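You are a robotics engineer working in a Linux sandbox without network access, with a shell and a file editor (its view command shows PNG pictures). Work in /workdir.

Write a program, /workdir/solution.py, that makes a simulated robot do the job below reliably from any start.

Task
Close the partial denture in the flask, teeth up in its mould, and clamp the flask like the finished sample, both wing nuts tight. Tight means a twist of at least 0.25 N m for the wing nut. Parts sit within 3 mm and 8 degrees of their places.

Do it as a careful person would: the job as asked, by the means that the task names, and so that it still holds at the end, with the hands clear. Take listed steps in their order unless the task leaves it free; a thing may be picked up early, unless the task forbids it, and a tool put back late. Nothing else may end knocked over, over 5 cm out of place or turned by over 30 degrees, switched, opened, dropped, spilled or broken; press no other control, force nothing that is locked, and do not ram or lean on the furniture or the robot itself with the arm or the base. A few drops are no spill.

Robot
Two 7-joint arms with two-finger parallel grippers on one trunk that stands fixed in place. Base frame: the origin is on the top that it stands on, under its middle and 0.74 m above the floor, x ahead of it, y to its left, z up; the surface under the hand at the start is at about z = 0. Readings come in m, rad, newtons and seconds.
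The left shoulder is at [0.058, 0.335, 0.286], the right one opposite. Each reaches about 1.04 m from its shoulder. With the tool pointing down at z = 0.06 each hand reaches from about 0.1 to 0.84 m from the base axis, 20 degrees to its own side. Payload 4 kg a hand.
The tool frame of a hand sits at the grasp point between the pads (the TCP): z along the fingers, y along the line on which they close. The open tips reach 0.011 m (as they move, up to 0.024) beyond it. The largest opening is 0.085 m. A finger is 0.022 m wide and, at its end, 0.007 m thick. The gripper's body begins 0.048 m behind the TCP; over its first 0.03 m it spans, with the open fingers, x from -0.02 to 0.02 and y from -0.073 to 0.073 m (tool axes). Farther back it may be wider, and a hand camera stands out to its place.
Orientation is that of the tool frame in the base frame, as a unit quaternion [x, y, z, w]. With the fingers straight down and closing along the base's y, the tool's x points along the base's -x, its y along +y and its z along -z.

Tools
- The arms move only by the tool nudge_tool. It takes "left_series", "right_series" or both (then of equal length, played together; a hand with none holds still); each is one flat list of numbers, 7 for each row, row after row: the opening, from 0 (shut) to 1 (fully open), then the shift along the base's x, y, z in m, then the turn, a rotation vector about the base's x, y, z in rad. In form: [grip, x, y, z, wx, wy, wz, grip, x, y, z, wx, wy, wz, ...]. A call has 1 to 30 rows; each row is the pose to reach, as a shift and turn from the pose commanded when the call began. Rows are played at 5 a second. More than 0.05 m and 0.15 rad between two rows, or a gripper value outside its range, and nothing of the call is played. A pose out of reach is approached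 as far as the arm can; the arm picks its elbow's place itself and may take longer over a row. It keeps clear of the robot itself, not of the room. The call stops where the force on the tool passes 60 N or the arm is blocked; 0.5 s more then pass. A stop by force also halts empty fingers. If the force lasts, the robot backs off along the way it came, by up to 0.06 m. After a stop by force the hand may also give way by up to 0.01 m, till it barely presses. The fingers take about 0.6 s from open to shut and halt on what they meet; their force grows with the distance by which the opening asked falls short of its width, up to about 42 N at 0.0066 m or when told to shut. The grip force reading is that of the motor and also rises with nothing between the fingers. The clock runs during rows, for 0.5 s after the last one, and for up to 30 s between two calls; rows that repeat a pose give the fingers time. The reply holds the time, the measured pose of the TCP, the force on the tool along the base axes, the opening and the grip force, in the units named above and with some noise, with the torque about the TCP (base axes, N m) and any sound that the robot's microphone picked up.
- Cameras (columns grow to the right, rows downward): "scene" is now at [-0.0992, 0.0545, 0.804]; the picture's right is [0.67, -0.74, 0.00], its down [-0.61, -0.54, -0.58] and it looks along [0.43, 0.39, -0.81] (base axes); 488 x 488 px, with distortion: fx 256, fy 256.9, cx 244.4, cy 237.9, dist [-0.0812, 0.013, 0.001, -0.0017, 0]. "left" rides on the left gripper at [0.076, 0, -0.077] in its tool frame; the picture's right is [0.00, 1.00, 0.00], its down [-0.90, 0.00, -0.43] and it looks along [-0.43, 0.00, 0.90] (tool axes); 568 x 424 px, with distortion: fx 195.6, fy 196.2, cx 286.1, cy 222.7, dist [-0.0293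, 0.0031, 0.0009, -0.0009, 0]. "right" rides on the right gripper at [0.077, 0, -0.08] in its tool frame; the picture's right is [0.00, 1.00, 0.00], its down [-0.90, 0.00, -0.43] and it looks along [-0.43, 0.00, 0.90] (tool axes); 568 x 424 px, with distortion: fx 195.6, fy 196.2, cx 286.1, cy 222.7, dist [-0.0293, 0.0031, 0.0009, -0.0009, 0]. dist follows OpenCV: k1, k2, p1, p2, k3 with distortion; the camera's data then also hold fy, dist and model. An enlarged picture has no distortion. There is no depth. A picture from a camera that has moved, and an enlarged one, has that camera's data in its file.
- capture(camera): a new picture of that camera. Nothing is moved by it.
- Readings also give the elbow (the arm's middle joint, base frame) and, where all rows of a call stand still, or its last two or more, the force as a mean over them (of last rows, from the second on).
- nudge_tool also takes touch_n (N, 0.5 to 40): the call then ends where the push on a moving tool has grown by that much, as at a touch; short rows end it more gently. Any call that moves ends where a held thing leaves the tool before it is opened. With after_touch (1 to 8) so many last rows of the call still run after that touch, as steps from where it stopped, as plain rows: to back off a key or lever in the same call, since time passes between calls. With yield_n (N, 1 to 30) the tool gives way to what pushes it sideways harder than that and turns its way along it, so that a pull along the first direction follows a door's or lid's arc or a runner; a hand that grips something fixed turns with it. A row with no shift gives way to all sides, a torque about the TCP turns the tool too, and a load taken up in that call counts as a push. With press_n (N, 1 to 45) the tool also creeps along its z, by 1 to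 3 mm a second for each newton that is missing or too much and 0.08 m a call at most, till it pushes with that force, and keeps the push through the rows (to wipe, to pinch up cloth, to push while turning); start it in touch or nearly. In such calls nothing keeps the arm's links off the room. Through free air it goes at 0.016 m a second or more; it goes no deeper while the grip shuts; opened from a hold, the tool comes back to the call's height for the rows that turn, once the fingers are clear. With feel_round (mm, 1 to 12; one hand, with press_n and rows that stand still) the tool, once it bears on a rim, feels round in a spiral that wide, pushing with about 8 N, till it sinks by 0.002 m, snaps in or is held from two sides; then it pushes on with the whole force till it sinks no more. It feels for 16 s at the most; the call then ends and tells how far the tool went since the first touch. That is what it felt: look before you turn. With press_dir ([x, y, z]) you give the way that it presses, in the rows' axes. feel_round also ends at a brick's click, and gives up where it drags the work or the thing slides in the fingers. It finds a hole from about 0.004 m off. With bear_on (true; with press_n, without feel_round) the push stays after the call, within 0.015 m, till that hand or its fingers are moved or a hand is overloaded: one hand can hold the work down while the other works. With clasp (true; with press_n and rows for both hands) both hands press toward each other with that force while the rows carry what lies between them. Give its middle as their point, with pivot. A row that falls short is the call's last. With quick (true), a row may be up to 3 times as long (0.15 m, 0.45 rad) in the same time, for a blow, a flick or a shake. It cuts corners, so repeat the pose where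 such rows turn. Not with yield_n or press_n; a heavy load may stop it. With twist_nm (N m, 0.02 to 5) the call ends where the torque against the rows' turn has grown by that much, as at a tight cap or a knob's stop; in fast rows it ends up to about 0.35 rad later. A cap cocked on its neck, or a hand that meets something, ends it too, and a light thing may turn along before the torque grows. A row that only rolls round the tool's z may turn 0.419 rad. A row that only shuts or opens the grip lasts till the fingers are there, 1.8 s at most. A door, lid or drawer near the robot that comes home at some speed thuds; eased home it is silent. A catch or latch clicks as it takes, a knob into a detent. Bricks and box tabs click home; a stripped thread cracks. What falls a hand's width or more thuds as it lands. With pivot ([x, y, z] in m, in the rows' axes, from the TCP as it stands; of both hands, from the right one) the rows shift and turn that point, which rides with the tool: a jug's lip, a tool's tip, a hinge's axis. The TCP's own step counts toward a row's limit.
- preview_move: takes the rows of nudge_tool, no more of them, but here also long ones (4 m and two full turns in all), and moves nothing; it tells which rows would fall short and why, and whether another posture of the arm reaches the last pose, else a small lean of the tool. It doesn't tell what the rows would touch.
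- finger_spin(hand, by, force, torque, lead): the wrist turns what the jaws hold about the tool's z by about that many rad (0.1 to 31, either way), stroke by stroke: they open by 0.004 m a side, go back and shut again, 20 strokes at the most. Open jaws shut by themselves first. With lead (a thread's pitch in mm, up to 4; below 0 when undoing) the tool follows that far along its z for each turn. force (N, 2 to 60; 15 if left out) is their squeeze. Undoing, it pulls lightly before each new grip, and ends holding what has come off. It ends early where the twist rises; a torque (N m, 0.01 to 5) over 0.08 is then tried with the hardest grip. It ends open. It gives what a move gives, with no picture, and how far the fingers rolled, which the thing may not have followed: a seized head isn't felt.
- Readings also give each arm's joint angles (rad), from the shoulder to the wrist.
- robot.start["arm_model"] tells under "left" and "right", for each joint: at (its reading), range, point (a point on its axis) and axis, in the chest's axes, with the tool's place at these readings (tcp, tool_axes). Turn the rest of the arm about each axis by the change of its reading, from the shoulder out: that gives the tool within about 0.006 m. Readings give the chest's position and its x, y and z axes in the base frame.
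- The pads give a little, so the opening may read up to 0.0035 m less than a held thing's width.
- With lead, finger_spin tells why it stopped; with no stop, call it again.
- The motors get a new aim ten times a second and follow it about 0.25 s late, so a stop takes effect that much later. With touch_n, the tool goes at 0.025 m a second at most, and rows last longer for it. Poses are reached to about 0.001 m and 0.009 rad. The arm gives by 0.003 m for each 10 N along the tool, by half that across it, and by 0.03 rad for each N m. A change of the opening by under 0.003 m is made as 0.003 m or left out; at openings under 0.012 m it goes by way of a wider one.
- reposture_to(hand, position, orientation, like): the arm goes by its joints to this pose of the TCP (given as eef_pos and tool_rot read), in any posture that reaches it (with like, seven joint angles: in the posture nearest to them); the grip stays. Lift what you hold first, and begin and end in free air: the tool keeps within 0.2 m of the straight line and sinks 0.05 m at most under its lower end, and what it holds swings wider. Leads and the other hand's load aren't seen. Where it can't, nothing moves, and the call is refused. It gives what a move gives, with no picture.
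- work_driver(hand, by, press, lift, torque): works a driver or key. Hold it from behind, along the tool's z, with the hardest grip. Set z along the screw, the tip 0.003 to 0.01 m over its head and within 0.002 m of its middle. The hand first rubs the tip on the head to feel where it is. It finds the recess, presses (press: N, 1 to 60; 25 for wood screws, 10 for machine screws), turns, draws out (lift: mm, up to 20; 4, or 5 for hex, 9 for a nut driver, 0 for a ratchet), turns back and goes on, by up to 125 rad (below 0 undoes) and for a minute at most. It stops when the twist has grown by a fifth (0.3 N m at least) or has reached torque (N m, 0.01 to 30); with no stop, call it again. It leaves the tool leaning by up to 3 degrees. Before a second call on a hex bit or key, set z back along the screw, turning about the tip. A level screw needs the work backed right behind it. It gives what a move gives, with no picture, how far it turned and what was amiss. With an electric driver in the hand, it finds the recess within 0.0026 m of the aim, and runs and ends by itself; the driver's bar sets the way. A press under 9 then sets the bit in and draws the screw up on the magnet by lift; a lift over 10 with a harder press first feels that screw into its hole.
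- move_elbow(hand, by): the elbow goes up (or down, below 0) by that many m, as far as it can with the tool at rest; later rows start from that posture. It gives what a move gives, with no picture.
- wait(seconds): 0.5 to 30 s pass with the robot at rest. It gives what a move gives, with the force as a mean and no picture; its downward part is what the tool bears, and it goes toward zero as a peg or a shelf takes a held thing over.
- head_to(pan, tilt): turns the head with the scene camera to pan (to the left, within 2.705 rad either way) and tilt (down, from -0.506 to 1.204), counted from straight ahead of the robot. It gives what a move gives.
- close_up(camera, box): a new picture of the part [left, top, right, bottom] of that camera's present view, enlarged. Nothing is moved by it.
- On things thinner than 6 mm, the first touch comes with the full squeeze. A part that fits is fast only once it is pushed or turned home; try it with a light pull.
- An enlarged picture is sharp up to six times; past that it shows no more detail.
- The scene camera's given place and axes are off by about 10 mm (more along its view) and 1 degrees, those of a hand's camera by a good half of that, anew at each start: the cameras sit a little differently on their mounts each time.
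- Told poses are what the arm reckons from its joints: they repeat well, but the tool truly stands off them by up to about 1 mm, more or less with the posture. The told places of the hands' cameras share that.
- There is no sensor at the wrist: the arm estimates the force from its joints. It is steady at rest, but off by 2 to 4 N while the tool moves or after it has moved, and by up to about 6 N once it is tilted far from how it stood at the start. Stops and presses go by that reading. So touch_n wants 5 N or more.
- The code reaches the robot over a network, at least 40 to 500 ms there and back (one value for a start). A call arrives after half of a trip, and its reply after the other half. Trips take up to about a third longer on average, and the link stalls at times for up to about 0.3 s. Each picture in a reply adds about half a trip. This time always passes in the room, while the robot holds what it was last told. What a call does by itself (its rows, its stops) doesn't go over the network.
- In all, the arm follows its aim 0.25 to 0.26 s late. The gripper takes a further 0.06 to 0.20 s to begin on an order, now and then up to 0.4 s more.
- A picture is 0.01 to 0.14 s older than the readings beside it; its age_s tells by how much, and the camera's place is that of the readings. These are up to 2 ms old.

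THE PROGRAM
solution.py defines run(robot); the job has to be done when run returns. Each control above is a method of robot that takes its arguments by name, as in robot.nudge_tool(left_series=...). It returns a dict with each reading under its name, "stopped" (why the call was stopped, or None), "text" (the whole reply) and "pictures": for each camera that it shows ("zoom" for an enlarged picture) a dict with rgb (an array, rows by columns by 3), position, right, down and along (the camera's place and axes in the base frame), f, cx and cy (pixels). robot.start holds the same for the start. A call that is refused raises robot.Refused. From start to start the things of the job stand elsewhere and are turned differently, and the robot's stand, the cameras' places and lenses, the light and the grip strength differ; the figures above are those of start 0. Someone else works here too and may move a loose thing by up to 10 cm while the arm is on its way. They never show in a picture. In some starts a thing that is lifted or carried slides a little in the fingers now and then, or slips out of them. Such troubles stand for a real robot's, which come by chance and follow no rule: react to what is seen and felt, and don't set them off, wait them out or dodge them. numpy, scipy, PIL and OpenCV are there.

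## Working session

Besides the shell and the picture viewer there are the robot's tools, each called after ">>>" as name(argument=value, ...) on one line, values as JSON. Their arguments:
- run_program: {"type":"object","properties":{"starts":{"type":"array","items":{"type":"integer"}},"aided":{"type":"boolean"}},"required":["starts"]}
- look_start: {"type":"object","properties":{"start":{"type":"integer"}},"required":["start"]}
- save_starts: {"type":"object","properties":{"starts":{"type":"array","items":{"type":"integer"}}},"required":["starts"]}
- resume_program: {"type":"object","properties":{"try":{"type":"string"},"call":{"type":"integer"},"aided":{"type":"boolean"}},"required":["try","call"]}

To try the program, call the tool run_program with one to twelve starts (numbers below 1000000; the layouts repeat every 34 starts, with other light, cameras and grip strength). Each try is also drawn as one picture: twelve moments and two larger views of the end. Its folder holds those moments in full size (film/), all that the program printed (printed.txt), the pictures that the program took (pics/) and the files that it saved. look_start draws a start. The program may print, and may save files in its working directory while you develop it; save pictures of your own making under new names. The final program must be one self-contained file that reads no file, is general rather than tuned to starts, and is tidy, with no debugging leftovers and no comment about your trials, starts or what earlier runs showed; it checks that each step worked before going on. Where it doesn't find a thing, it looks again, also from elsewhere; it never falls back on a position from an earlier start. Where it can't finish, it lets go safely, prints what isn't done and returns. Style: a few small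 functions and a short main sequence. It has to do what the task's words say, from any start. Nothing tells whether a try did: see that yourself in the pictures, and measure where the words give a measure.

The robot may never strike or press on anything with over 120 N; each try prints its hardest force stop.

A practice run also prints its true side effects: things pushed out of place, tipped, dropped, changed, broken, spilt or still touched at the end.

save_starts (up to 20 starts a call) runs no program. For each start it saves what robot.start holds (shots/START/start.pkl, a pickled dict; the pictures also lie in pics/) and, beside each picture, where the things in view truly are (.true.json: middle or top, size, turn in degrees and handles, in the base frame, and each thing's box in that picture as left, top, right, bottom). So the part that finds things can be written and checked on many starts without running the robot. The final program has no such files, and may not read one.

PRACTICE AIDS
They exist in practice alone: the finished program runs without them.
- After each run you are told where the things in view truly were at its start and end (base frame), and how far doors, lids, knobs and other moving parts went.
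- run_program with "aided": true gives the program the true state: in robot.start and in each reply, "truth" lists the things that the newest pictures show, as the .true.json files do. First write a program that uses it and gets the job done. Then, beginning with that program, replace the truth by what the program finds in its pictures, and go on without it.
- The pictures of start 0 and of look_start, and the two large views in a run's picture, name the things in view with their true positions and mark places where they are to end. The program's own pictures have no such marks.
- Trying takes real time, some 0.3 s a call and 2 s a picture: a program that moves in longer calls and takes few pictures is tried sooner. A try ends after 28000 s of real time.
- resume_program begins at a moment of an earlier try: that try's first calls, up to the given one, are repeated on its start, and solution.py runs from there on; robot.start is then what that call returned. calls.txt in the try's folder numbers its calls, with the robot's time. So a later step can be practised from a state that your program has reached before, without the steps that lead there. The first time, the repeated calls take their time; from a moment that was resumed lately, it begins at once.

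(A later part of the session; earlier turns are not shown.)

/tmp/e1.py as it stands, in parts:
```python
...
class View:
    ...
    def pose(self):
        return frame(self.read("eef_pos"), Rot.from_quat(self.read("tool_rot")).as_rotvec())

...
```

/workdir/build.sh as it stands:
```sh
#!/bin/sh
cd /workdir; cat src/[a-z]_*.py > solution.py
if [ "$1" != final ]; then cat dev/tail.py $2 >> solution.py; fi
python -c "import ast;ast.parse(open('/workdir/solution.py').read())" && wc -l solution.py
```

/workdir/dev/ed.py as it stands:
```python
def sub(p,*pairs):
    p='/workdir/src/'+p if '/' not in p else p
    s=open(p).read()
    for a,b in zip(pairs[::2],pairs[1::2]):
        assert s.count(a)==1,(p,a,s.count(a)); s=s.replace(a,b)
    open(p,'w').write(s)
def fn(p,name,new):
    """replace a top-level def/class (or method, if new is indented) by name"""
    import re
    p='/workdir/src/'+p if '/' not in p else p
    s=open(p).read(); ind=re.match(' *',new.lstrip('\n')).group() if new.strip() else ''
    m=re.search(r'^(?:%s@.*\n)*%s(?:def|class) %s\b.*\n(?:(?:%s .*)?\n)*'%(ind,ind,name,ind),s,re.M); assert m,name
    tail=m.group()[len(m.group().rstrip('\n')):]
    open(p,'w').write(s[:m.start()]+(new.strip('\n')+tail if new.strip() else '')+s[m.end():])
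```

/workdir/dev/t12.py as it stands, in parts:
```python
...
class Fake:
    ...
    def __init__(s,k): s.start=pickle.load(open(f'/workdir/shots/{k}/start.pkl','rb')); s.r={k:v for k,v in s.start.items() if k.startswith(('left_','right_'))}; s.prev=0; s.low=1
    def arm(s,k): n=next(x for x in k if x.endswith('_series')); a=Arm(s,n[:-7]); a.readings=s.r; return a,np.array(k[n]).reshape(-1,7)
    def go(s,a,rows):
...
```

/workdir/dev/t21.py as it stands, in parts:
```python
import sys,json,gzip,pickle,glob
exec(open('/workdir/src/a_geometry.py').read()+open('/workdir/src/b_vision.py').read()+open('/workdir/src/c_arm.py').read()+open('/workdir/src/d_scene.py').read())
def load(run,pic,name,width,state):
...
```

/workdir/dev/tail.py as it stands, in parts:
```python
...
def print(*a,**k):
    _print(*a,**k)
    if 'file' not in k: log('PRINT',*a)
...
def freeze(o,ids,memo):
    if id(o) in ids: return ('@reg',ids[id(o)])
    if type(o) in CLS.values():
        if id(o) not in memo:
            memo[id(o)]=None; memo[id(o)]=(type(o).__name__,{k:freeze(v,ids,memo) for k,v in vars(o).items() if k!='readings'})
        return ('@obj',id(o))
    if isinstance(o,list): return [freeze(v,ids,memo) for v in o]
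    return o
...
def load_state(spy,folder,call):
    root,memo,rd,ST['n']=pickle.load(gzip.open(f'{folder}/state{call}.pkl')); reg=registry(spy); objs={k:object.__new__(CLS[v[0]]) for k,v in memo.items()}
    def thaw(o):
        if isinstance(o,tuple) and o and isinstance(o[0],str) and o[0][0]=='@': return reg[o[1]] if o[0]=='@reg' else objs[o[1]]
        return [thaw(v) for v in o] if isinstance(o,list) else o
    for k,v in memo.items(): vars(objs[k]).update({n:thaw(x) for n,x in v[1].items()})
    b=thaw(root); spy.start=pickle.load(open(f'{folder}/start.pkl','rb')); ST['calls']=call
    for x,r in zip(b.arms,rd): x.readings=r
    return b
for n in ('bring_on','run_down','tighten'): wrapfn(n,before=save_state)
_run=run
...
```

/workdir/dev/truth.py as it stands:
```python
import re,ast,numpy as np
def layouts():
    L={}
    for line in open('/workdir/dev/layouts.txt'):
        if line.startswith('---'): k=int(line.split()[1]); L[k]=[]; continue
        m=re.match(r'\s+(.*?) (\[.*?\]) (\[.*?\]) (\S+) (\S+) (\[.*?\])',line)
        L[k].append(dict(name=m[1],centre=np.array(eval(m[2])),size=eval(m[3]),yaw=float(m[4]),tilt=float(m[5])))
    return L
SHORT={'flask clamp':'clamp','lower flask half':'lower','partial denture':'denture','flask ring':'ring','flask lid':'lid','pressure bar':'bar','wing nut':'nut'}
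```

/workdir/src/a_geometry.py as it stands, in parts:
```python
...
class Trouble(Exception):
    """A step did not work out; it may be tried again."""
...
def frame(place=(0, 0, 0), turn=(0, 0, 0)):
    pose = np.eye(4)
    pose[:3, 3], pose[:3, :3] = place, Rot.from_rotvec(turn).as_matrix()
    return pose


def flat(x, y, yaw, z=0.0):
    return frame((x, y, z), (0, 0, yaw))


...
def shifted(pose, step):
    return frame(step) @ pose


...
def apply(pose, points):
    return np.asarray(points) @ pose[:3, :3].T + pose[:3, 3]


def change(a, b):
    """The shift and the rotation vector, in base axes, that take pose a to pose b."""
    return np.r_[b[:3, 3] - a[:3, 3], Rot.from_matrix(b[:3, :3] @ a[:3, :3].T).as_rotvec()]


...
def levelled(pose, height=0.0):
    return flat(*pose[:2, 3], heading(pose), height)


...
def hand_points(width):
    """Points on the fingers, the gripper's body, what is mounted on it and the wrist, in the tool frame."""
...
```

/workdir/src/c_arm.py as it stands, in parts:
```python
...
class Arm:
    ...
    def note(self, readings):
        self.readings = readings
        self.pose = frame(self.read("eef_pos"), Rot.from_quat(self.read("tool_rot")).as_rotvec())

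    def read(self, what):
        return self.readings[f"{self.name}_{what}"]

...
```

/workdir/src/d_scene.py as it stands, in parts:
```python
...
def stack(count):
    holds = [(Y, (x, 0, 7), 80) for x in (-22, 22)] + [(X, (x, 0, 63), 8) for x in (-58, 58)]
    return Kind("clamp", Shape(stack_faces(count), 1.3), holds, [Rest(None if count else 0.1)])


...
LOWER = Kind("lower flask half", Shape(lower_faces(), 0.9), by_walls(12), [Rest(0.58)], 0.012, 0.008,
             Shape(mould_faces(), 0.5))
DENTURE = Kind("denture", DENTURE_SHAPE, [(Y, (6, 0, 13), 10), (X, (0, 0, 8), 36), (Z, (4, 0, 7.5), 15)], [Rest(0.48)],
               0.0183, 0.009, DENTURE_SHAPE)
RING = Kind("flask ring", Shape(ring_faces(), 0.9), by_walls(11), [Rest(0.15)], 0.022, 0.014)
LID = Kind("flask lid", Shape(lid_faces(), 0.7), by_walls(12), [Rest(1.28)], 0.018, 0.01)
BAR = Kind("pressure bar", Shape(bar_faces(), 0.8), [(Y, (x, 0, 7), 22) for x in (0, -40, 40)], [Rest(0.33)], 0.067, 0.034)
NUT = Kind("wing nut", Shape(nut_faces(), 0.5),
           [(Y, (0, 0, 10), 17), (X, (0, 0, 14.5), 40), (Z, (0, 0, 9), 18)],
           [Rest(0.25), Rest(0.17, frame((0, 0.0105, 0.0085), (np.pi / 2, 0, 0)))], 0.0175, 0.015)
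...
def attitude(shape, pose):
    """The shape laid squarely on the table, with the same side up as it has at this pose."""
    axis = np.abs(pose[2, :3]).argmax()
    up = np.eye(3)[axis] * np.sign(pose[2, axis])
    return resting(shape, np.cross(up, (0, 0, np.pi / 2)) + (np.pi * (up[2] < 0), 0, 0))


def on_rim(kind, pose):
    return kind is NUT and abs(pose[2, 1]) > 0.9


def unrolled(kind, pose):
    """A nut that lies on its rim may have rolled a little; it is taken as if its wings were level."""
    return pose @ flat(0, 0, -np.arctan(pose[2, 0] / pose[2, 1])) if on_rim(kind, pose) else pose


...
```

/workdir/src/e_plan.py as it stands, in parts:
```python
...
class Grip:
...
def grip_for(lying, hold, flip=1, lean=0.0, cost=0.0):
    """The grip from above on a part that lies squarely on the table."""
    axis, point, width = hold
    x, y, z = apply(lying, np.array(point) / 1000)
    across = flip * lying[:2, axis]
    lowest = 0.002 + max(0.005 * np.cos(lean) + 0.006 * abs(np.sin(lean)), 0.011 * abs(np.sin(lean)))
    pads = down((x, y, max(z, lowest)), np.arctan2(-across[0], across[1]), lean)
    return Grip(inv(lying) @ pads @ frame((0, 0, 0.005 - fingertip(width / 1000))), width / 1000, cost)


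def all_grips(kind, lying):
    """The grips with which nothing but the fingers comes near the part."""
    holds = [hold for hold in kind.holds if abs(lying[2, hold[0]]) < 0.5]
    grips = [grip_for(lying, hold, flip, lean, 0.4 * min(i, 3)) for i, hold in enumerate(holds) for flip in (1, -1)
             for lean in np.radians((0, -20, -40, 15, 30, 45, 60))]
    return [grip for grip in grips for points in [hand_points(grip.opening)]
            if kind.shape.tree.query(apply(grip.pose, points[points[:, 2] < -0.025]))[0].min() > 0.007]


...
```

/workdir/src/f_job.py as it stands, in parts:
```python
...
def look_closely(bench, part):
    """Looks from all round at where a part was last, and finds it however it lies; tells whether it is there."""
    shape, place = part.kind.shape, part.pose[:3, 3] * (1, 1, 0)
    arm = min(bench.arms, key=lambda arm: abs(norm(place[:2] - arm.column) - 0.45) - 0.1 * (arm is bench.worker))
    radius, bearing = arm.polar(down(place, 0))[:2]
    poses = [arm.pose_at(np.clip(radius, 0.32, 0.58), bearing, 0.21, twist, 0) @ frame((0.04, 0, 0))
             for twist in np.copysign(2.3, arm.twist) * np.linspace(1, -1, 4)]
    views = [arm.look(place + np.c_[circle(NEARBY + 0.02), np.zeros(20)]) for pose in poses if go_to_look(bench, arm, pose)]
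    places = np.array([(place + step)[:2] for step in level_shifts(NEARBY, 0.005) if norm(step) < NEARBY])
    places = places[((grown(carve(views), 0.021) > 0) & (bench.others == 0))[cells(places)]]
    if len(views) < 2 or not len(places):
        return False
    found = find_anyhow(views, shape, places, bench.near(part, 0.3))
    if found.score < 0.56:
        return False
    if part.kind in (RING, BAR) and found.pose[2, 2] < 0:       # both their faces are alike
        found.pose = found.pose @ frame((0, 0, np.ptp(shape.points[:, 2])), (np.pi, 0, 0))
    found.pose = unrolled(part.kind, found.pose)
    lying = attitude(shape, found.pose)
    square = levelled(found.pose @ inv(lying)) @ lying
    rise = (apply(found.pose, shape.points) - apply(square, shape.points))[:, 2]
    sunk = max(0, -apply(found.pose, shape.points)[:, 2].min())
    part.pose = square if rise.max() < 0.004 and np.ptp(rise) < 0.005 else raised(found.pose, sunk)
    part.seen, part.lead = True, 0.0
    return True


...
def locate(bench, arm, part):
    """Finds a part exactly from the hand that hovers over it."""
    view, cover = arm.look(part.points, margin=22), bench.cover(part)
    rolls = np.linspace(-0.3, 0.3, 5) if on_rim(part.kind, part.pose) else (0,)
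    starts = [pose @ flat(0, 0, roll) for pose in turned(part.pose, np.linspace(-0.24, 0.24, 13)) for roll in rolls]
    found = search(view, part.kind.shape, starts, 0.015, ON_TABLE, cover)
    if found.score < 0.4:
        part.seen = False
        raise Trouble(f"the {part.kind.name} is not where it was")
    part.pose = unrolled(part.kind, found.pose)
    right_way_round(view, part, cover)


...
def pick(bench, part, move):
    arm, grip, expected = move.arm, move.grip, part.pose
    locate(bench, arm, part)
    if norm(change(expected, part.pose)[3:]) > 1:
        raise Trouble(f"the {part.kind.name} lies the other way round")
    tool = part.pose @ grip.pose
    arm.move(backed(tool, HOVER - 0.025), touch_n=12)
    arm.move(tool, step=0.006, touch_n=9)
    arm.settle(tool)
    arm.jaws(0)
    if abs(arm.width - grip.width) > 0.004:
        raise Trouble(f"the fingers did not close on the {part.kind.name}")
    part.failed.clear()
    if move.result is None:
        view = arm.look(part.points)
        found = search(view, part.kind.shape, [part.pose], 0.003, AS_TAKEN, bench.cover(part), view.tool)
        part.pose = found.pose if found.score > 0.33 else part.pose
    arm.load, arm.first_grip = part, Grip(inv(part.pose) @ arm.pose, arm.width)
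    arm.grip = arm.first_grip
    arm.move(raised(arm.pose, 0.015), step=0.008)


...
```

```bash
cd /workdir && cat dev/sv.py | cut -c1-200 | head -30; sed -i 's/a.readings=s.r;/a.note(s.r);/g' dev/t12.py && python - <<'E'
exec(open('dev/ed.py').read())
sub('dev/tail.py',"if k!='readings'})","if k not in('readings','lens')})","    for x,r in zip(b.arms,rd): x.readings=r\n","""    for x,r in zip(b.arms,rd):
        y=Arm(spy,x.name); x.lens,x.size,x.mount=y.lens,y.size,y.mount; x.note(r)
""")
E
(python dev/t12.py $(seq 0 2 33) > /tmp/p0.txt 2>&1 &) ; timeout 570 python dev/t12.py $(seq 1 2 33) > /tmp/p1.txt 2>&1; cat /tmp/p0.txt /tmp/p1.txt | sort -n | cut -c1-230
```

```text
import pickle,glob,sys
exec(open('/workdir/src/a_geometry.py').read()); exec(open('/workdir/src/b_vision.py').read())
np.set_printoptions(precision=4,suppress=True,linewidth=200)
class FakeArm:
    def __init__(s,h): s.hand=h; s.mount_error=np.zeros(6)
    def at(s,p):
        s.pose=frame(p['tcp'],Rot.from_quat(p['quat']).as_rotvec()); s.width=p['width']; return s
def load(k):
    P=pickle.load(open(sorted(glob.glob(f'/workdir/runs/*_start{k}/survey.pkl'))[-1],'rb'))
    for p in P: p['rgb']=cv2.imdecode(p['rgb'],1)
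    return P
   limit! [ 64.  77. -55.  45.  82.  43. 138.]
0 l 9 48 0.44 ture:l w10 l-20 t-8>31 d7;  bar:r w22 l15 t16>-5 d16; UP:l w40 l30 t128>39 d27; UP:l w40 l-20 t-4>130 d24
1 l 8 48 0.41  lid:r w56 l15 t31>-4 d17;  bar:l w22 l-20 t-47>-3 d11; UP:l w40 l30 t158>15 d12; UP:l w40 l-20 t-95>-120 d13
2 l 12 53 0.42  bar:r w22 l15 t2>-5 d12;  nut:l w40 l-0 t43>-70 d7; UP:l w40 l-20 t92>131 d33;  nut:l w40 l-0 t-62>-59 d10; UP:l w40 l-20 t108>-112 d28
3 l 10 52 0.36 lamp:l w8 l-20 t35>10 d6;  bar:r w22 l15 t12>-22 d27;  nut:l w40 l-0 t-15>-57 d7; UP:l w40 l-20 t110>121 d24; UP:l w40 l-20 t-33>-121 d24
4 l 9 51 0.35  bar:r w22 l15 t15>-3 d13; UP:r w40 l-40 t173>-13 d29;  nut:l w40 l-0 t-64>-68 d13; UP:l w40 l-20 t96>104 d31
5 l 7 44 0.36  bar:r w22 l15 t-5>-27 d9; UP:l w40 l-20 t70>118 d38; UP:l w40 l-20 t-88>-113 d19
6 l 8 50 0.37  lid:r w56 l15 t39>-2 d19;  bar:r w22 l15 t23>-4 d9; UP:l w40 l-20 t-2>121 d22; UP:l w40 l-20 t-94>-119 d28
7 l 7 43 0.46  bar:l w22 l-20 t55>31 d10; UP:l w40 l-20 t100>121 d24; UP:l w40 l-20 t-109>104 d15
8 r 9 54 0.36 lamp:r w8 l-20 t-62>-21 d13; half:l w78 l-0 t87>-153 d31;  lid:l w56 l15 t-70>4 d15; UP:r w40 l-20 t2>107 d28; UP:r w40 l-20 t-76>-122 d21
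9 r 7 48 0.36 ring:r w78 l-20 t-17>31 d13;  bar:l w22 l-0 t15>8 d11; UP:r w40 l-20 t-111>-122 d12; UP:r w40 l-40 t4>-121 d36
10 l 7 43 0.44 lamp:l w8 l-0 t83>28 d4; UP:l w40 l-20 t15>118 d28; UP:l w40 l-20 t-144>-129 d28
11 l 6 38 0.41 UP:l w40 l30 t84>21 d34; UP:l w40 l-20 t-13>-129 d4
12 l 7 44 0.4  bar:r w22 l15 t-14>-5 d11; UP:l w40 l30 t-120>3 d15; UP:l w40 l-20 t63>-121 d21
13 r 10 60 0.37 lamp:r w8 l-20 t-23>-83 d30;  lid:l w56 l-0 t39>6 d18;  bar:l w22 l-0 t35>6 d10; UP:l w40 l45 t42>-2 d39;  nut:r w40 l-0 t38>79 d7; UP:r w40 l-20 t-81>-119 d14
14 l 12 55 0.36  lid:r w56 l-20 t-98>-4 d22;  bar:r w22 l15 t37>-5 d8; UP:l w40 l-20 t-2>131 d11;  nut:l w40 l-0 t-0>56 d5; UP:l w40 l-20 t-111>-122 d24
15 l 7 46 0.37  lid:l w56 l-20 t6>31 d12;  bar:l w22 l-20 t18>-28 d18; UP:l w40 l-20 t49>121 d26; UP:l w40 l-20 t-27>-121 d24
16 l 9 46 0.39  bar:l w22 l-20 t55>36 d11;  nut:l w40 l-0 t-9>53 d1; UP:l w40 l-20 t-116>-129 d21; UP:l w40 l-20 t2>-127 d21
17 r 14 71 0.38 half:l w56 l-0 t-27>8 d25; ture:l w10 l-0 t-86>-17 d6;  lid:l w78 l-20 t-68>-21 d7;  bar:l w22 l-0 t18>3 d15;  nut:r w40 l-20 t23>66 d9; UP:r w40 l-20 t-77>107 d33;  nut:l w18 l30 t-1>101 d29; UP:r w40 l-20 t55>-12
18 l 9 47 0.45 lamp:l w8 l-20 t31>51 d10;  nut:l w18 l-0 t-45>14 d10; UP:l w40 l-20 t87>130 d16; UP:l w40 l-20 t-81>-129 d34
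19 l 7 44 0.35  bar:r w22 l30 t23>-1 d16; UP:l w40 l-20 t-54>-129 d29; UP:l w40 l-20 t87>130 d19
20 l 19 114 0.38 lamp:l w8 l-20 t103>-93 d26; half:r w78 l-0 t66>7 d29; UP:r w40 l-40 t-24>8 d67;  nut:r w18 l-40 t21>-58 d54; UP:l w40 l-20 t-44>114 d52
21 l 7 46 0.44  bar:r w22 l15 t-2>-5 d15; UP:l w40 l-20 t93>121 d34; UP:l w40 l-20 t-40>-109 d32
22 l 10 48 0.42  bar:r w22 l15 t-16>-5 d13; UP:l w40 l-20 t-14>122 d27;  nut:l w40 l-0 t-41>-56 d10; UP:l w40 l-20 t112>130 d16
23 l 17 72 0.41 lamp:l w8 l-0 t62>57 d32; ture:l w10 l-20 t-130>-33 d37; ring:r w56 l-20 t2>-41 d17;  lid:r w78 l-20 t-85>16 d36; UP:r w40 l-20 t30>33 d70;  nut:l w40 l15 t-40>44 d24; UP:r w40 l-20 t-52>33 d58
24 l 9 46 0.41  bar:l w22 l-20 t33>26 d11; UP:l w40 l-20 t-5>128 d19;  nut:l w40 l-0 t1>67 d4; UP:l w40 l-20 t-97>-107 d30
25 l 11 54 0.36 half:l w56 l-20 t-0>-43 d15;  lid:l w56 l-20 t-13>16 d11;  bar:l w22 l-40 t16>-36 d28; UP:l w40 l-20 t-11>115 d26;  nut:l w18 l-20 t15>-4 d11; UP:l w40 l-20 t-75>-125 d29
26 l 9 46 0.36  lid:l w56 l-40 t4>41 d20;  nut:l w18 l-0 t-17>40 d1; UP:l w40 l-20 t-40>-129 d20; UP:l w40 l-20 t11>130 d19
27 l 12 56 0.46 lamp:r w8 l-0 t-66>109 d37; half:r w56 l-0 t-43>28 d35; ture:l w10 l-20 t7>-9 d17; UP:r w40 l-20 t-51>132 d29; UP:r w40 l-20 t-22>132 d39
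28 l 7 42 0.41  bar:l w22 l-20 t-28>21 d12; UP:l w40 l-20 t-24>104 d16; UP:l w40 l-20 t-49>-120 d24
29 l 8 45 0.45  bar:r w22 l15 t26>-4 d9; UP:l w40 l-20 t-93>-121 d18; UP:l w40 l-20 t26>125 d31
30 l 14 56 0.46 lamp:l w8 l-0 t-11>-31 d48; half:r w56 l-0 t49>-8 d18; UP:r w40 l-20 t-61>112 d30;  nut:r w40 l-40 t-3>-1 d25; UP:l w40 l-20 t-50>103 d5
31 l 12 54 0.41 lamp:l w8 l-20 t-17>-61 d24;  bar:l w22 l-40 t17>49 d19;  nut:l w40 l-0 t-56>-57 d10; UP:l w40 l-20 t111>124 d39;  nut:l w40 l-0 t-66>-57 d10; UP:l w40 l-20 t111>124 d39
33 l 10 46 0.39  bar:l w22 l-20 t-55>-54 d11; UP:l w40 l-20 t37>-129 d12;  nut:l w40 l-0 t-46>-60 d11; UP:l w40 l-20 t106>130 d13
```

```bash
cd /workdir && cat > /tmp/t.py <<'E'
exec(open('/workdir/dev/t7.py').read().split("if __name__")[0])
k=stack(0)
for hold in k.holds[:2]:
  for flip in (1,-1):
    for lean in (-10,-5,0,5,10,15):
        g=grip_for(frame(),hold,flip,np.radians(lean)); P=hand_points(g.opening); P=P[P[:,2]<-.025]
        d=k.shape.tree.query(apply(g.pose,P))[0]; print(hold,flip,lean,round(d.min()*1e3,1),(P[d.argmin()]*1e3).round(), (g.pose[:3,3]*1e3).round())
  break
for kind in (LOWER,DENTURE,RING,LID,BAR,NUT):
    for r in kind.rests: print(kind.name,len(all_grips(kind,r.pose)), 14*len([h for h in kind.holds if abs(r.pose[2,h[0]])<.5]))
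E
python /tmp/t.py
```

```text
(1, (-22, 0, 7), 80) 1 -10 0.9 [ 20.   0. -67.] [-23.   0.  16.]
(1, (-22, 0, 7), 80) 1 -5 5.6 [ 20.   0. -67.] [-23.   0.  15.]
(1, (-22, 0, 7), 80) 1 0 6.5 [ 38.   0. -85.] [-22.   0.  15.]
(1, (-22, 0, 7), 80) 1 5 7.2 [ 53.   0. -78.] [-21.   0.  15.]
(1, (-22, 0, 7), 80) 1 10 4.1 [ 58.   0. -69.] [-21.   0.  16.]
(1, (-22, 0, 7), 80) 1 15 1.2 [-55.   5. -92.] [-20.   0.  16.]
(1, (-22, 0, 7), 80) -1 -10 1.0 [ 66.   0. -62.] [-21.  -0.  16.]
(1, (-22, 0, 7), 80) -1 -5 0.2 [ 77.   3. -58.] [-21.  -0.  15.]
(1, (-22, 0, 7), 80) -1 0 0.1 [ 76.   0. -58.] [-22.  -0.  15.]
(1, (-22, 0, 7), 80) -1 5 0.9 [ 85.   3. -58.] [-23.   0.  15.]
(1, (-22, 0, 7), 80) -1 10 0.8 [ 96.   0. -62.] [-23.   0.  16.]
(1, (-22, 0, 7), 80) -1 15 1.2 [-20.   0. -47.] [-24.   0.  16.]
lower flask half 82 84
denture 28 28
flask ring 82 84
flask lid 84 84
pressure bar 38 42
wing nut 28 28
wing nut 28 28
```

```bash
cd /workdir && python - <<'E'
exec(open('dev/ed.py').read())
sub('d_scene.py','(Y, (x, 0, 7), 80) for x in (-22, 22)','(Y, (x, 0, 9), 80) for x in (-21, 21)')
sub('e_plan.py','.min() > 0.007]','.min() > 0.006]')
E
(python dev/t12.py 3 8 10 13 18 > /tmp/p0.txt 2>&1 &) ; timeout 570 python dev/t12.py 20 23 27 30 31 > /tmp/p1.txt 2>&1; cat /tmp/p0.txt /tmp/p1.txt | sort -n | cut -c1-100
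```

```text
3 l 10 53 0.36 lamp:l w80 l-0 t-29>65 d4;  bar:r w22 l15 t12>-23 d26;  nut:l w40 l-0 t-15>-57 d7; UP
8 r 8 54 0.36 lamp:r w8 l-20 t-62>-21 d13; half:l w78 l-0 t87>-153 d31;  lid:l w56 l15 t-70>4 d15; U
10 l 7 44 0.45 lamp:l w80 l-0 t-7>52 d2; UP:l w40 l-20 t15>118 d28; UP:l w40 l-20 t-144>-129 d28
13 r 10 60 0.37 lamp:r w8 l-20 t-23>-83 d30;  lid:l w56 l-0 t39>6 d18;  bar:l w22 l-0 t35>6 d10; UP:
18 l 9 47 0.44 lamp:l w80 l-0 t-33>9 d8;  nut:l w18 l-0 t-45>12 d7; UP:l w40 l-20 t83>130 d16; UP:l 
20 l 18 114 0.38 lamp:l w8 l-20 t103>-93 d26; half:r w78 l-0 t66>7 d29; UP:r w40 l-40 t-24>8 d67;  n
23 l 16 72 0.39 lamp:l w80 l-0 t-30>-17 d32; ture:l w10 l-20 t-130>-33 d37; ring:r w56 l-20 t2>-41 d
27 l 11 55 0.4 lamp:r w80 l-0 t27>16 d37; half:r w56 l-0 t-43>28 d35; ture:l w10 l-20 t7>-9 d17; UP:
30 l 12 56 0.43 lamp:l w80 l-0 t-92>-8 d65; half:r w56 l-0 t49>-8 d18; UP:r w40 l-20 t-61>112 d30;  
31 l 11 54 0.36 lamp:l w80 l-0 t50>11 d24;  bar:l w22 l-40 t17>49 d19;  nut:l w40 l-0 t-56>-57 d10; 
```

```bash
cd /workdir && ./build.sh dev && echo "035_start43 510" > dev/resume.txt && ls runs/035_start43 | grep state | tr '\n' ' '; sed -n '508,511p' runs/035_start43/calls.txt | cut -c1-120
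```

```text
1928 solution.py
state111.pkl state143.pkl state163.pkl state180.pkl state206.pkl state232.pkl state252.pkl state285.pkl state302.pkl state329.pkl state337.pkl state344.pkl state351.pkl state358.pkl state365.pkl state371.pkl state378.pkl state385.pkl state392.pkl state398.pkl state405.pkl state412.pkl state419.pkl state431.pkl state461.pkl state492.pkl state509.pkl state510.pkl state511.pkl state512.pkl state83.pkl 508 740.1 s nudge_tool
509 742.2 s nudge_tool
510 744.8 s move_elbow
511 747.4 s move_elbow
```

>>> resume_program(try="035_start43", call=510, aided=true)

```text
start 43: the program ran to its end; ended at 1363 s after 831 calls; force stops 0; side effects: none; picture: runs/036_start43/film.png
truly, at the start (base frame, m): flask clamp middle [0.423, -0.396, 0.047], turned 1.0 degrees; lower flask half middle [0.223, -0.029, 0.016], turned 103.0 degrees; partial denture middle [0.4, -0.629, 0.008], turned -155.0 degrees; flask ring middle [0.253, -0.435, 0.012], turned 36.0 degrees; flask lid middle [0.34, -0.261, 0.008], turned 130.0 degrees; pressure bar middle [0.141, -0.141, 0.005], turned -65.0 degrees; wing nut middle [0.309, -0.514, 0.009], turned -78.0 degrees; wing nut middle [0.178, -0.31, 0.009], turned 111.0 degrees; sample sign middle [0.517, -0.077, 0.081], turned -45.0 degrees; finished sample middle [0.436, -0.158, 0.049], turned -30.0 degrees; pumice tub middle [0.315, 0.16, 0.05], turned -25.0 degrees
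truly, at the end (base frame, m): flask clamp middle [0.422, -0.393, 0.047], turned -2.0 degrees; lower flask half middle [0.421, -0.394, 0.028], turned -2.0 degrees; partial denture middle [0.421, -0.394, 0.038], turned -3.0 degrees; flask ring middle [0.422, -0.394, 0.046], turned -2.0 degrees; flask lid middle [0.422, -0.394, 0.06], turned 178.0 degrees; pressure bar middle [0.422, -0.394, 0.072], turned 178.0 degrees; wing nut middle [0.364, -0.391, 0.088], turned -58.0 degrees; wing nut middle [0.132, -0.336, 0.009], turned 130.0 degrees; mask box middle [0.262, 0.488, 0.04], turned 139.0 degrees
Trouble: the right hand was held up on its way
Trouble: the wing nut is not where it was
Trouble: the fingers did not close on the wing nut
Trouble: the wing nut is not where it was
Trouble: no way was found to move the wing nut
Trouble: no way was found to move the wing nut
Trouble: no way was found to move the wing nut
Trouble: no way was found to move the wing nut
Stopped, as no way was found to move the wing nut. Not done: the wing nut is not in its place
```

```bash
cd /workdir; grep -v "preview:\|STATE" runs/036_start43/log.txt | cut -c1-190 | head -70
```

```text
 747.8     reply move_elbow ['left hand out of reach, approached as far as the arm can: row 1']
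 757.9     reply move_elbow ['left hand out of reach, approached as far as the arm can: row 1']
 757.9   at left [265.8 612.2 329.7 | 144.1 0.2 179.9] [-104.   12.  -61.   95.   11.   79. -102.] elbow 0.7
 757.9 MOVE wing nut right relay w18 r0.31 tw155 lean44 -> r0.29 tw115 [200.5 -64.9 8.5 | 120.0 0.0 90.0] (real 668s, previews 3)
 769.8   at right [182.4 -305.4 79.4 | 125.5 -43.0 -166.0] [-20.  40.  -2. 131. -13.  53. 161.] elbow 0.61
 769.8   o051 wing nut 0.41 [158.5 -311.2 10.4 | 135.5 15.9 100.5] err [-0.9 -0.3 -0.5] yaw -1 tilt 90
 774.8 PRINT Trouble: the right hand was held up on its way
 789.8   at right [266.2 -613.0 330.1 | -143.7 -0.2 -179.8] [-15.   6.  44.  98.  -4.  78. -84.] elbow 0.7
 789.8 MOVE wing nut left setup w40 r0.57 tw109 lean-30 -> r0.62 tw58 [532.9 -285.1 2.7 | 80.0 0.0 20.0] (real 690s, previews 7)
 803.3   at left [175.3 -295.7 77.8 | 42.8 30.1 -179.9] [  39.   66.  -58.   77.   34.   45. -133.] elbow 0.46
 803.3   o052 wing nut 0.34 [159.2 -310.5 10.4 | 134.2 16.9 100.5] err [-0.   0.3 -0.4] yaw -2 tilt 90
 803.3 PRINT Trouble: the wing nut is not where it was
 809.8   at left [173.8 -212.6 209.8 | 50.6 0.3 180.0] [  55.   46.  -49.   70.   34.   78. -152.] elbow 0.58
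 815.7   at left [178.8 -266.9 209.7 | -37.4 -0.5 -180.0] [ 57.  57. -62.  55.  49.  89. -66.] elbow 0.52
 819.7     reply move_elbow ['left hand out of reach, approached as far as the arm can: row 1']
 834.8     reply move_elbow ['left hand out of reach, approached as far as the arm can: row 1']
 834.8 ANY1 wing nut 2 594 0.92 [158.7 -311.8 8.5 | 136.8 20.7 95.3] err [-0.9 -0.4 -1.4] yaw 1 tilt 90 (real 733s)
 834.8 MOVE wing nut left setup w40 r0.58 tw116 lean-20 -> r0.61 tw65 [463.8 -299.0 2.7 | 80.0 0.0 20.0] (real 740s, previews 21)
 856.8   at left [172.6 -297.0 80.1 | 44.8 20.3 -180.0] [ 82.  52.  22.  75. -45.  55. -88.] elbow 0.54
 856.8   o053 wing nut 0.62 [159.5 -311.2 8.6 | 135.7 17.2 90.0] err [-0.1  0.3 -0.4] yaw -0 tilt 90
 862.7 LOST
 862.7     reply nudge_tool ['stopped in row 1 (left hand): the held thing left the tool; the commanded pose is now the measured one']
 862.7 PRINT Trouble: the fingers did not close on the wing nut
 880.2   at left [265.9 612.7 329.7 | 144.0 0.3 -180.0] [  7.  10.  73.  98. -10.  79. -76.] elbow 0.7
 880.2 MOVE wing nut right setup w40 r0.31 tw11 lean-40 -> r0.45 tw-91 [534.9 -320.0 2.7 | 20.0 0.0 20.0] (real 763s, previews 25)
 889.0   at right [177.2 -292.7 77.8 | 45.7 40.0 180.0] [ 30.  37.  -7. 132.  13.  52.  -2.] elbow 0.62
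 889.0   o054 wing nut 0.06 [169.0 -323.7 8.6 | 151.1 -17.2 90.0] err [42.1 21.5 -0.4] yaw 21 tilt 90
 889.0 PRINT Trouble: the wing nut is not where it was
 901.0   at right [265.4 -613.4 329.5 | -144.3 0.2 -179.9] [-17.   6.  42.  97.  -4.  78. -84.] elbow 0.7
 910.4   at left [174.9 -211.9 209.6 | 50.7 -0.2 -179.8] [  96.   40.   34.   72.  -22.   75. -113.] elbow 0.61
 916.9   at left [179.5 -265.9 209.6 | -37.3 -0.0 179.9] [ 84.  45.  13.  56. -10.  79. -36.] elbow 0.58
 919.2     reply move_elbow ['left hand out of reach, approached as far as the arm can: row 1']
 934.2     reply move_elbow ['left hand out of reach, approached as far as the arm can: row 1']
 934.2 ANY2 wing nut 2 506 0.92 [140.6 -329.4 8.0 | -51.0 21.5 91.7] err [ 0.3  0.1 -1.2] yaw 179 tilt 90 (real 810s)
 960.1     reply move_elbow ['left hand out of reach, approached as far as the arm can: row 1']
 960.1   at left [265.7 612.7 330.3 | 143.8 0.2 -179.8] [  8.  11.  76.  98. -11.  80. -74.] elbow 0.7
 960.1 REFUSED preview_move 7.055459039331129 is not a number from -6.98132 to 6.98132
 960.1 REFUSED preview_move 7.055459039331129 is not a number from -6.98132 to 6.98132
 960.1 PRINT Trouble: no way was found to move the wing nut
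 997.3   at left [156.7 -214.9 209.8 | 49.0 -0.3 179.8] [  98.   40.   35.   72.  -22.   74. -113.] elbow 0.61
1011.6     reply move_elbow ['left hand out of reach, approached as far as the arm can: row 1']
1014.0     reply move_elbow ['left hand out of reach, approached as far as the arm can: row 1']
1016.1     reply move_elbow ['left hand out of reach, approached as far as the arm can: row 1']
1027.6   at left [265.6 612.5 329.5 | 143.7 0.1 179.9] [  9.  11.  77.  98. -11.  80. -74.] elbow 0.7
1030.9   at right [403.0 -402.6 330.4 | -101.9 0.3 180.0] [  6.   6.  21.  97.  -2.  78. -87.] elbow 0.7
1037.2   at right [363.2 -153.9 329.7 | -60.0 -0.4 180.0] [ 30.   6.  -0.  96.   0.  78. -90.] elbow 0.7
1037.2 IDENT 12 views
1037.2     wing nut [140.0 -331.5 8.5 | -46.4 0.0 90.0] err [ 0.4 -2.7 -0.5] yaw 184 tilt 90
1046.9   at right [266.3 -611.5 329.5 | -144.0 0.1 -180.0] [-19.   6.  40.  97.  -4.  78. -85.] elbow 0.7
1056.5   at left [156.0 -215.4 210.0 | 48.9 -0.0 -179.9] [  99.   40.   37.   72.  -24.   75. -112.] elbow 0.6
1071.0     reply move_elbow ['left hand out of reach, approached as far as the arm can: row 1']
1073.5     reply move_elbow ['left hand out of reach, approached as far as the arm can: row 1']
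1075.8     reply move_elbow ['left hand out of reach, approached as far as the arm can: row 1']
1088.4   at left [265.9 612.9 329.5 | 143.6 0.0 -179.9] [ 10.  12.  78.  98. -12.  80. -74.] elbow 0.7
1088.4 REFUSED preview_move 7.051104923154207 is not a number from -6.98132 to 6.98132
1088.4 REFUSED preview_move 7.051104923154207 is not a number from -6.98132 to 6.98132
1088.4 PRINT Trouble: no way was found to move the wing nut
1123.8   at left [156.0 -215.9 210.1 | 49.1 -0.1 180.0] [ 100.   41.   39.   72.  -25.   75. -111.] elbow 0.6
1138.0     reply move_elbow ['left hand out of reach, approached as far as the arm can: row 1']
1140.5     reply move_elbow ['left hand out of reach, approached as far as the arm can: row 1']
1142.7     reply move_elbow ['left hand out of reach, approached as far as the arm can: row 1']
1152.6   at left [265.4 612.6 330.1 | 144.0 0.1 179.9] [ 11.  13.  81.  98. -13.  80. -72.] elbow 0.69
1156.0   at right [402.1 -402.4 330.2 | -102.0 -0.1 -179.9] [  5.   5.  19.  97.  -2.  78. -88.] elbow 0.71
1161.0   at right [364.2 -154.5 330.3 | -60.0 0.1 -179.9] [ 28.   6.  -2.  96.   0.  78. -90.] elbow 0.7
1161.0 IDENT 12 views
1161.0     wing nut [140.2 -331.8 8.5 | -47.4 0.0 90.0] err [ 0.4 -2.9 -0.5] yaw 183 tilt 90
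1170.6   at right [265.9 -611.0 329.5 | -143.9 -0.1 -179.9] [-15.   6.  44.  98.  -4.  78. -85.] elbow 0.7
1180.2   at left [155.8 -214.9 209.7 | 48.6 -0.1 179.8] [ 102.   41.   42.   72.  -27.   76. -109.] elbow 0.6
1194.5     reply move_elbow ['left hand out of reach, approached as far as the arm can: row 1']
1197.0     reply move_elbow ['left hand out of reach, approached as far as the arm can: row 1']
```

View /workdir/runs/036_start43/film.png

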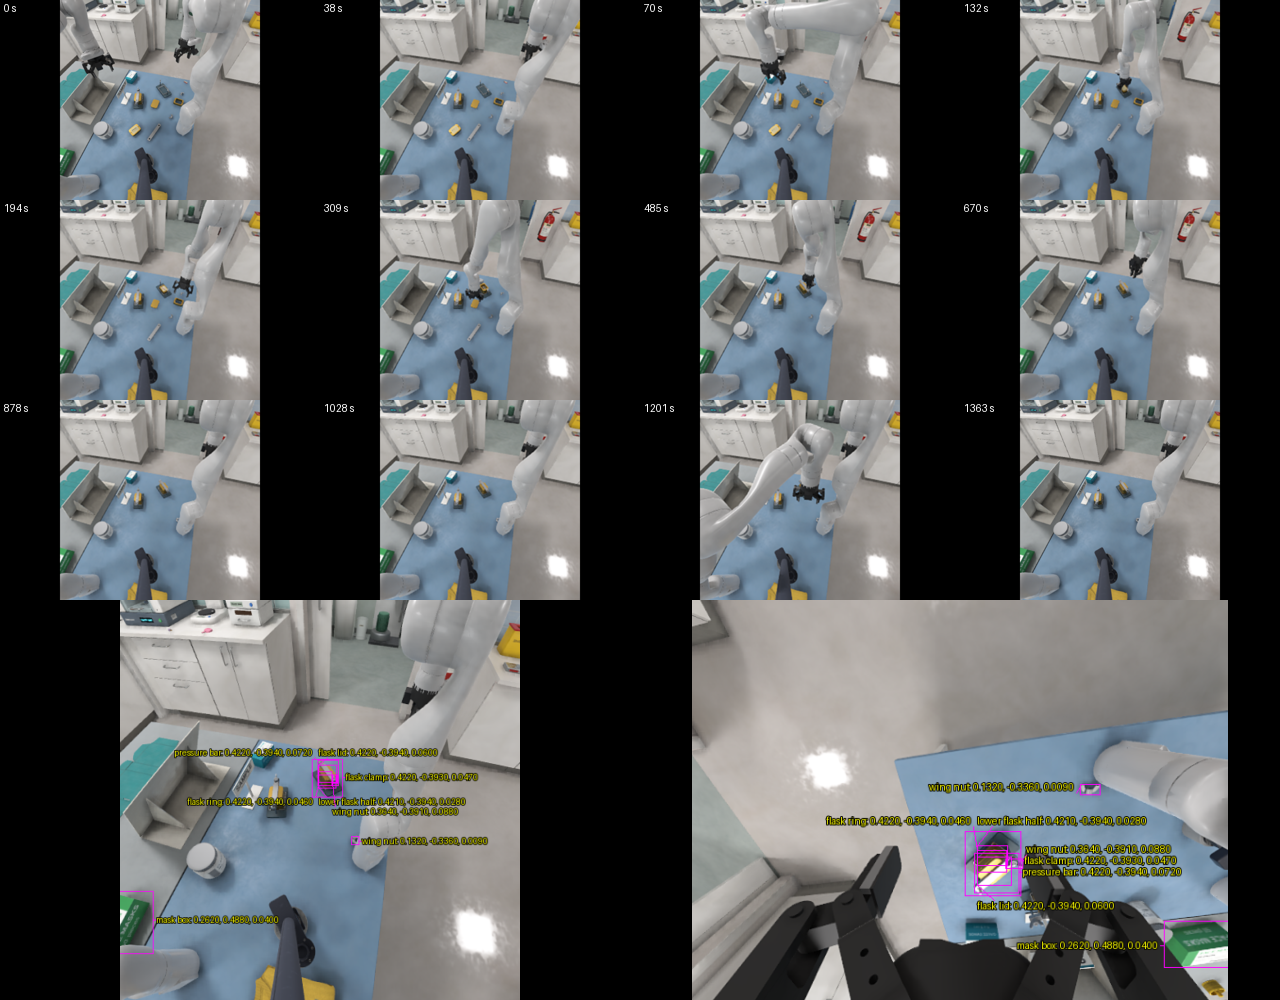

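```bash
cd /workdir && cat > /tmp/e2.py <<'E'
exec(open('dev/ed.py').read())
fn('d_scene.py','unrolled','''def rolled(kind, pose):
    """How far a nut that lies on its rim has rolled from having its wings level."""
    return np.arctan(pose[2, 0] / pose[2, 1]) if on_rim(kind, pose) else 0.0


def squared(kind, pose):
    """The nearest pose at which the part lies squarely on the table."""
    lying = attitude(kind.shape, pose) @ flat(0, 0, rolled(kind, pose))
    return levelled(pose @ inv(lying)) @ lying
''')
sub('f_job.py','''    found.pose = unrolled(part.kind, found.pose)
    lying = attitude(shape, found.pose)
    square = levelled(found.pose @ inv(lying)) @ lying
''','''    square = squared(part.kind, found.pose)
''','''    rolls = np.linspace(-0.3, 0.3, 5) if on_rim(part.kind, part.pose) else (0,)
''','''    rolls = np.linspace(-0.33, 0.33, 7) - rolled(part.kind, part.pose) if on_rim(part.kind, part.pose) else (0,)
''','''    part.pose = unrolled(part.kind, found.pose)
''','''    roll = rolled(part.kind, found.pose)
    part.pose = found.pose @ flat(0, 0, -roll * (abs(roll) < 0.15))     # so little makes no odds to a grip
''','''    if norm(change(expected, part.pose)[3:]) > 1:
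        raise Trouble(f"the {part.kind.name} lies the other way round")
''','''    if norm(change(expected, part.pose)[3:]) > 1 or abs(rolled(part.kind, part.pose)) > abs(rolled(part.kind, expected)) + 0.15:
        raise Trouble(f"the {part.kind.name} lies otherwise than it seemed")
''')
sub('e_plan.py','''    return Grip(inv(lying) @ pads @ frame(''','''    pads = shifted(pads, pads[:3, 2] * (0.004, 0.004, 0))       # leaning fingers reach a little farther past it
    return Grip(inv(lying) @ pads @ frame(''')
E
python /tmp/e2.py && ./build.sh dev && echo "035_start43 461" > dev/resume.txt; (python dev/t12.py $(seq 0 2 33) > /tmp/p0.txt 2>&1 &) ; timeout 570 python dev/t12.py $(seq 1 2 33) > /tmp/p1.txt 2>&1; sleep 15; cat /tmp/p0.txt /tmp/p1.txt | grep -c . ; grep -h "FAIL\|rror\|limit" /tmp/p0.txt /tmp/p1.txt | cut -c1-200; cat /tmp/p0.txt /tmp/p1.txt | grep -o "UP:. w40 l[-0-9]*" | cut -d' ' -f3 | sort | uniq -c
```

```text
1934 solution.py
34
     60 l-20
      2 l-40
      4 l30
      2 l45
```

```bash
cd /workdir && echo "035_start43 431" > dev/resume.txt
```

```text
(no output)
```

>>> resume_program(try="035_start43", call=431, aided=true)

```text
start 43: the program ran to its end; ended at 1144 s after 470 calls; force stops 0; side effects: none; picture: runs/037_start43/film.png
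truly, at the start (base frame, m): flask clamp middle [0.423, -0.396, 0.047], turned 1.0 degrees; lower flask half middle [0.223, -0.029, 0.016], turned 103.0 degrees; partial denture middle [0.4, -0.629, 0.008], turned -155.0 degrees; flask ring middle [0.253, -0.435, 0.012], turned 36.0 degrees; flask lid middle [0.34, -0.261, 0.008], turned 130.0 degrees; pressure bar middle [0.141, -0.141, 0.005], turned -65.0 degrees; wing nut middle [0.309, -0.514, 0.009], turned -78.0 degrees; wing nut middle [0.178, -0.31, 0.009], turned 111.0 degrees; sample sign middle [0.517, -0.077, 0.081], turned -45.0 degrees; finished sample middle [0.436, -0.158, 0.049], turned -30.0 degrees; pumice tub middle [0.315, 0.16, 0.05], turned -25.0 degrees
truly, at the end (base frame, m): flask clamp middle [0.422, -0.393, 0.047], turned -2.0 degrees; lower flask half middle [0.421, -0.394, 0.028], turned -2.0 degrees; partial denture middle [0.421, -0.394, 0.038], turned -3.0 degrees; flask ring middle [0.422, -0.394, 0.046], turned -2.0 degrees; flask lid middle [0.422, -0.394, 0.06], turned 178.0 degrees; pressure bar middle [0.422, -0.394, 0.072], turned 178.0 degrees; wing nut middle [0.364, -0.391, 0.088], turned -58.0 degrees; wing nut middle [0.167, -0.304, 0.009], turned 136.0 degrees; mask box middle [0.262, 0.488, 0.04], turned 139.0 degrees
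Trouble: the wing nut lies otherwise than it seemed
Trouble: no way was found to move the wing nut
Trouble: the wing nut lies otherwise than it seemed
Trouble: no way was found to move the wing nut
Trouble: the wing nut lies otherwise than it seemed
Trouble: no way was found to move the wing nut
Trouble: the wing nut lies otherwise than it seemed
Trouble: no way was found to move the wing nut
Stopped, as no way was found to move the wing nut. Not done: the wing nut is not in its place
```

```bash
cd /workdir; grep -v "STATE\|move_elbow" runs/037_start43/log.txt | cut -c1-230 | awk '!s[substr($0,8,100)]++' | head -40
```

```text
 673.6   at right [265.6 -613.2 330.0 | -144.3 0.3 -179.7] [ 12.  13.  82.  98. -14.  80. -72.] elbow 0.69
 673.6 MOVE wing nut left setup w40 r0.64 tw91 lean-20 -> r0.62 tw58 [532.9 -285.1 2.7 | 80.0 0.0 20.0] (real 558s, previews 3)
 686.1   at left [188.0 -307.8 79.1 | 21.2 20.0 180.0] [ 84.  61.  37.  59. -54.  76. -66.] elbow 0.48
 686.1   o050 wing nut 0.53 [159.3 -311.3 8.6 | 135.8 18.9 90.0] err [-0.3  0.2 -0.4] yaw -0 tilt 90
 686.1 PRINT Trouble: the wing nut lies otherwise than it seemed
 689.9     preview: left hand would fall short: row 12, 13, 14 (row 12: the arm would meet the robot's body; short by 0.007 m and 0.087 rad; no clear posture reaches the last pose from here; it does with the tool turned by [-0.192
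 689.9     preview: left hand would fall short: row 14, 15 (row 14: the arm would meet the robot's body; short by 0.008 m and 0.017 rad; no clear posture reaches the last pose from here; it does with the tool turned by [-0.192, 0.
 689.9     preview: left hand would fall short: row 13, 14, 15 (row 13: the arm would meet the other arm; short by 0.076 m and 0.175 rad; no clear posture reaches the last pose from here; it does with the tool turned by [-0.192, 0
 689.9     preview: left hand would fall short: row 13, 14, 15 (row 13: the arm would meet the robot's body; short by 0.023 m and 0.0 rad; no clear posture reaches the last pose from here; it does with the tool turned by [-0.192, 
 689.9     preview: left hand would fall short: row 15 (row 15: the arm would meet the robot's body; short by 0.01 m and 0.017 rad; no clear posture reaches the last pose from here; it does with the tool turned by [-0.192, 0.175, 
 705.6   at left [265.4 613.1 329.8 | 144.0 0.4 -180.0] [ 13.  18.  89.  98. -19.  83. -65.] elbow 0.68
 705.6 PRINT Trouble: no way was found to move the wing nut
 718.0   at left [173.7 -212.2 210.1 | 50.6 -0.2 179.9] [ 106.   47.   58.   72.  -39.   81. -101.] elbow 0.57
 719.5     preview: left hand would fall short: row 14, 15 (row 14: the arm would meet the other arm; short by 0.01 m and 0.0 rad; no clear posture reaches the last pose from here; it does with the tool turned by [-0.157, -0.209, 
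 719.5     preview: left hand would fall short: row 15 (row 15: the arm would meet the other arm; short by 0.014 m and 0.035 rad; no clear posture reaches the last pose from here; it does with the tool turned by [-0.157, -0.209, 0
 728.7     preview: left hand would fall short: row 3, 4, 5 (row 3: the arm would meet the other arm; short by 0.02 m and 0.0 rad; no clear posture reaches the last pose from here; it does with the tool turned by [-0.157, -0.209, 
 728.7     preview: left hand would fall short: row 3, 4, 5, 6 (row 3: the arm would meet the other arm; short by 0.01 m and 0.0 rad; no clear posture reaches the last pose from here; it does with the tool turned by [-0.157, -0.20
 728.7     preview: left hand would fall short: row 4, 5, 6 (row 4: the arm would meet the other arm; short by 0.02 m and 0.0 rad; no clear posture reaches the last pose from here; it does with the tool turned by [-0.157, -0.209, 
 728.7     preview: left hand would fall short: row 12, 13, 14 (row 12: the arm would meet the other arm; short by 0.01 m and 0.0 rad; no clear posture reaches the last pose from here; it does with the tool turned by [-0.157, -0.2
 728.7     preview: left hand would fall short: row 5, 6, 7 (row 5: the arm would meet the other arm; short by 0.02 m and 0.0 rad; no clear posture reaches the last pose from here; it does with the tool turned by [-0.157, -0.209, 
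 765.7   at left [265.5 613.2 330.2 | 143.7 0.1 179.9] [  8.  10.  74.  98. -10.  79. -76.] elbow 0.7
 769.1   at right [402.7 -402.9 330.5 | -101.8 -0.3 179.9] [ 48.  10.  72.  98. -10.  80. -77.] elbow 0.7
 775.9   at right [363.9 -153.8 329.6 | -60.1 -0.1 179.9] [ 74.   7.  51.  97.  -6.  78. -83.] elbow 0.7
 775.9 IDENT 12 views
 775.9     wing nut [159.6 -311.9 8.5 | 129.2 0.0 90.0] err [ 0.8 -1.3 -0.5] yaw -7 tilt 90
 787.1   at right [265.3 -611.0 329.2 | -144.0 -0.1 -179.8] [ 13.  14.  83.  98. -14.  80. -72.] elbow 0.69
 796.6   at left [174.8 -212.2 210.3 | 51.0 0.1 -180.0] [  95.   40.   33.   72.  -21.   74. -114.] elbow 0.61
 825.0 MOVE wing nut left setup w40 r0.60 tw110 lean-20 -> r0.61 tw65 [463.8 -299.0 2.7 | 80.0 0.0 20.0] (real 693s, previews 101)
 836.4   at left [174.6 -300.0 80.2 | 39.1 20.0 -179.9] [ 88.  56.  36.  72. -56.  65. -78.] elbow 0.52
 836.4   o051 wing nut 0.58 [159.5 -311.0 8.6 | 136.2 18.9 90.0] err [-0.2  0.5 -0.4] yaw 0 tilt 90
 855.8   at left [265.4 612.7 330.2 | 143.5 -0.1 -179.9] [ 13.  17.  87.  98. -17.  82. -67.] elbow 0.69
 855.8     preview: right hand would fall short: row 22, 23, 24, 25, 26, 27, 28, 29, 30 (row 22: joint 6, 7 at its end (1 is at the shoulder); short by 0.117 m and 1.152 rad; another posture of the arm reaches the last pose)
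 855.8     preview: right hand would fall short: row 20, 21, 22, 23, 24, 25, 26, 27, 28, 29 (row 20: joint 6, 7 at its end (1 is at the shoulder); short by 0.07 m and 0.14 rad; another posture of the arm reaches the last pose)
 867.2   at left [174.3 -211.7 209.1 | 50.9 0.0 179.9] [ 105.   45.   54.   73.  -36.   79. -103.] elbow 0.58
 913.0   at left [265.7 612.9 329.7 | 144.0 0.1 180.0] [  4.   9.  69.  98.  -9.  79. -78.] elbow 0.7
 916.3   at right [402.3 -402.9 330.2 | -102.1 0.5 179.8] [ 48.  10.  72.  98. -10.  80. -76.] elbow 0.7
 921.5   at right [364.0 -154.0 330.3 | -59.7 -0.0 -179.6] [ 77.   7.  54.  98.  -6.  78. -82.] elbow 0.7
 921.5     wing nut [158.6 -311.4 8.5 | 128.6 0.0 90.0] err [-0.2 -0.8 -0.5] yaw -7 tilt 90
 932.5   at right [265.7 -610.9 329.3 | -144.3 -0.1 180.0] [ 12.  14.  82.  98. -14.  80. -72.] elbow 0.69
 941.9   at left [173.5 -212.2 209.5 | 50.1 -0.2 -179.9] [  92.   39.   26.   72.  -16.   73. -116.] elbow 0.61
```

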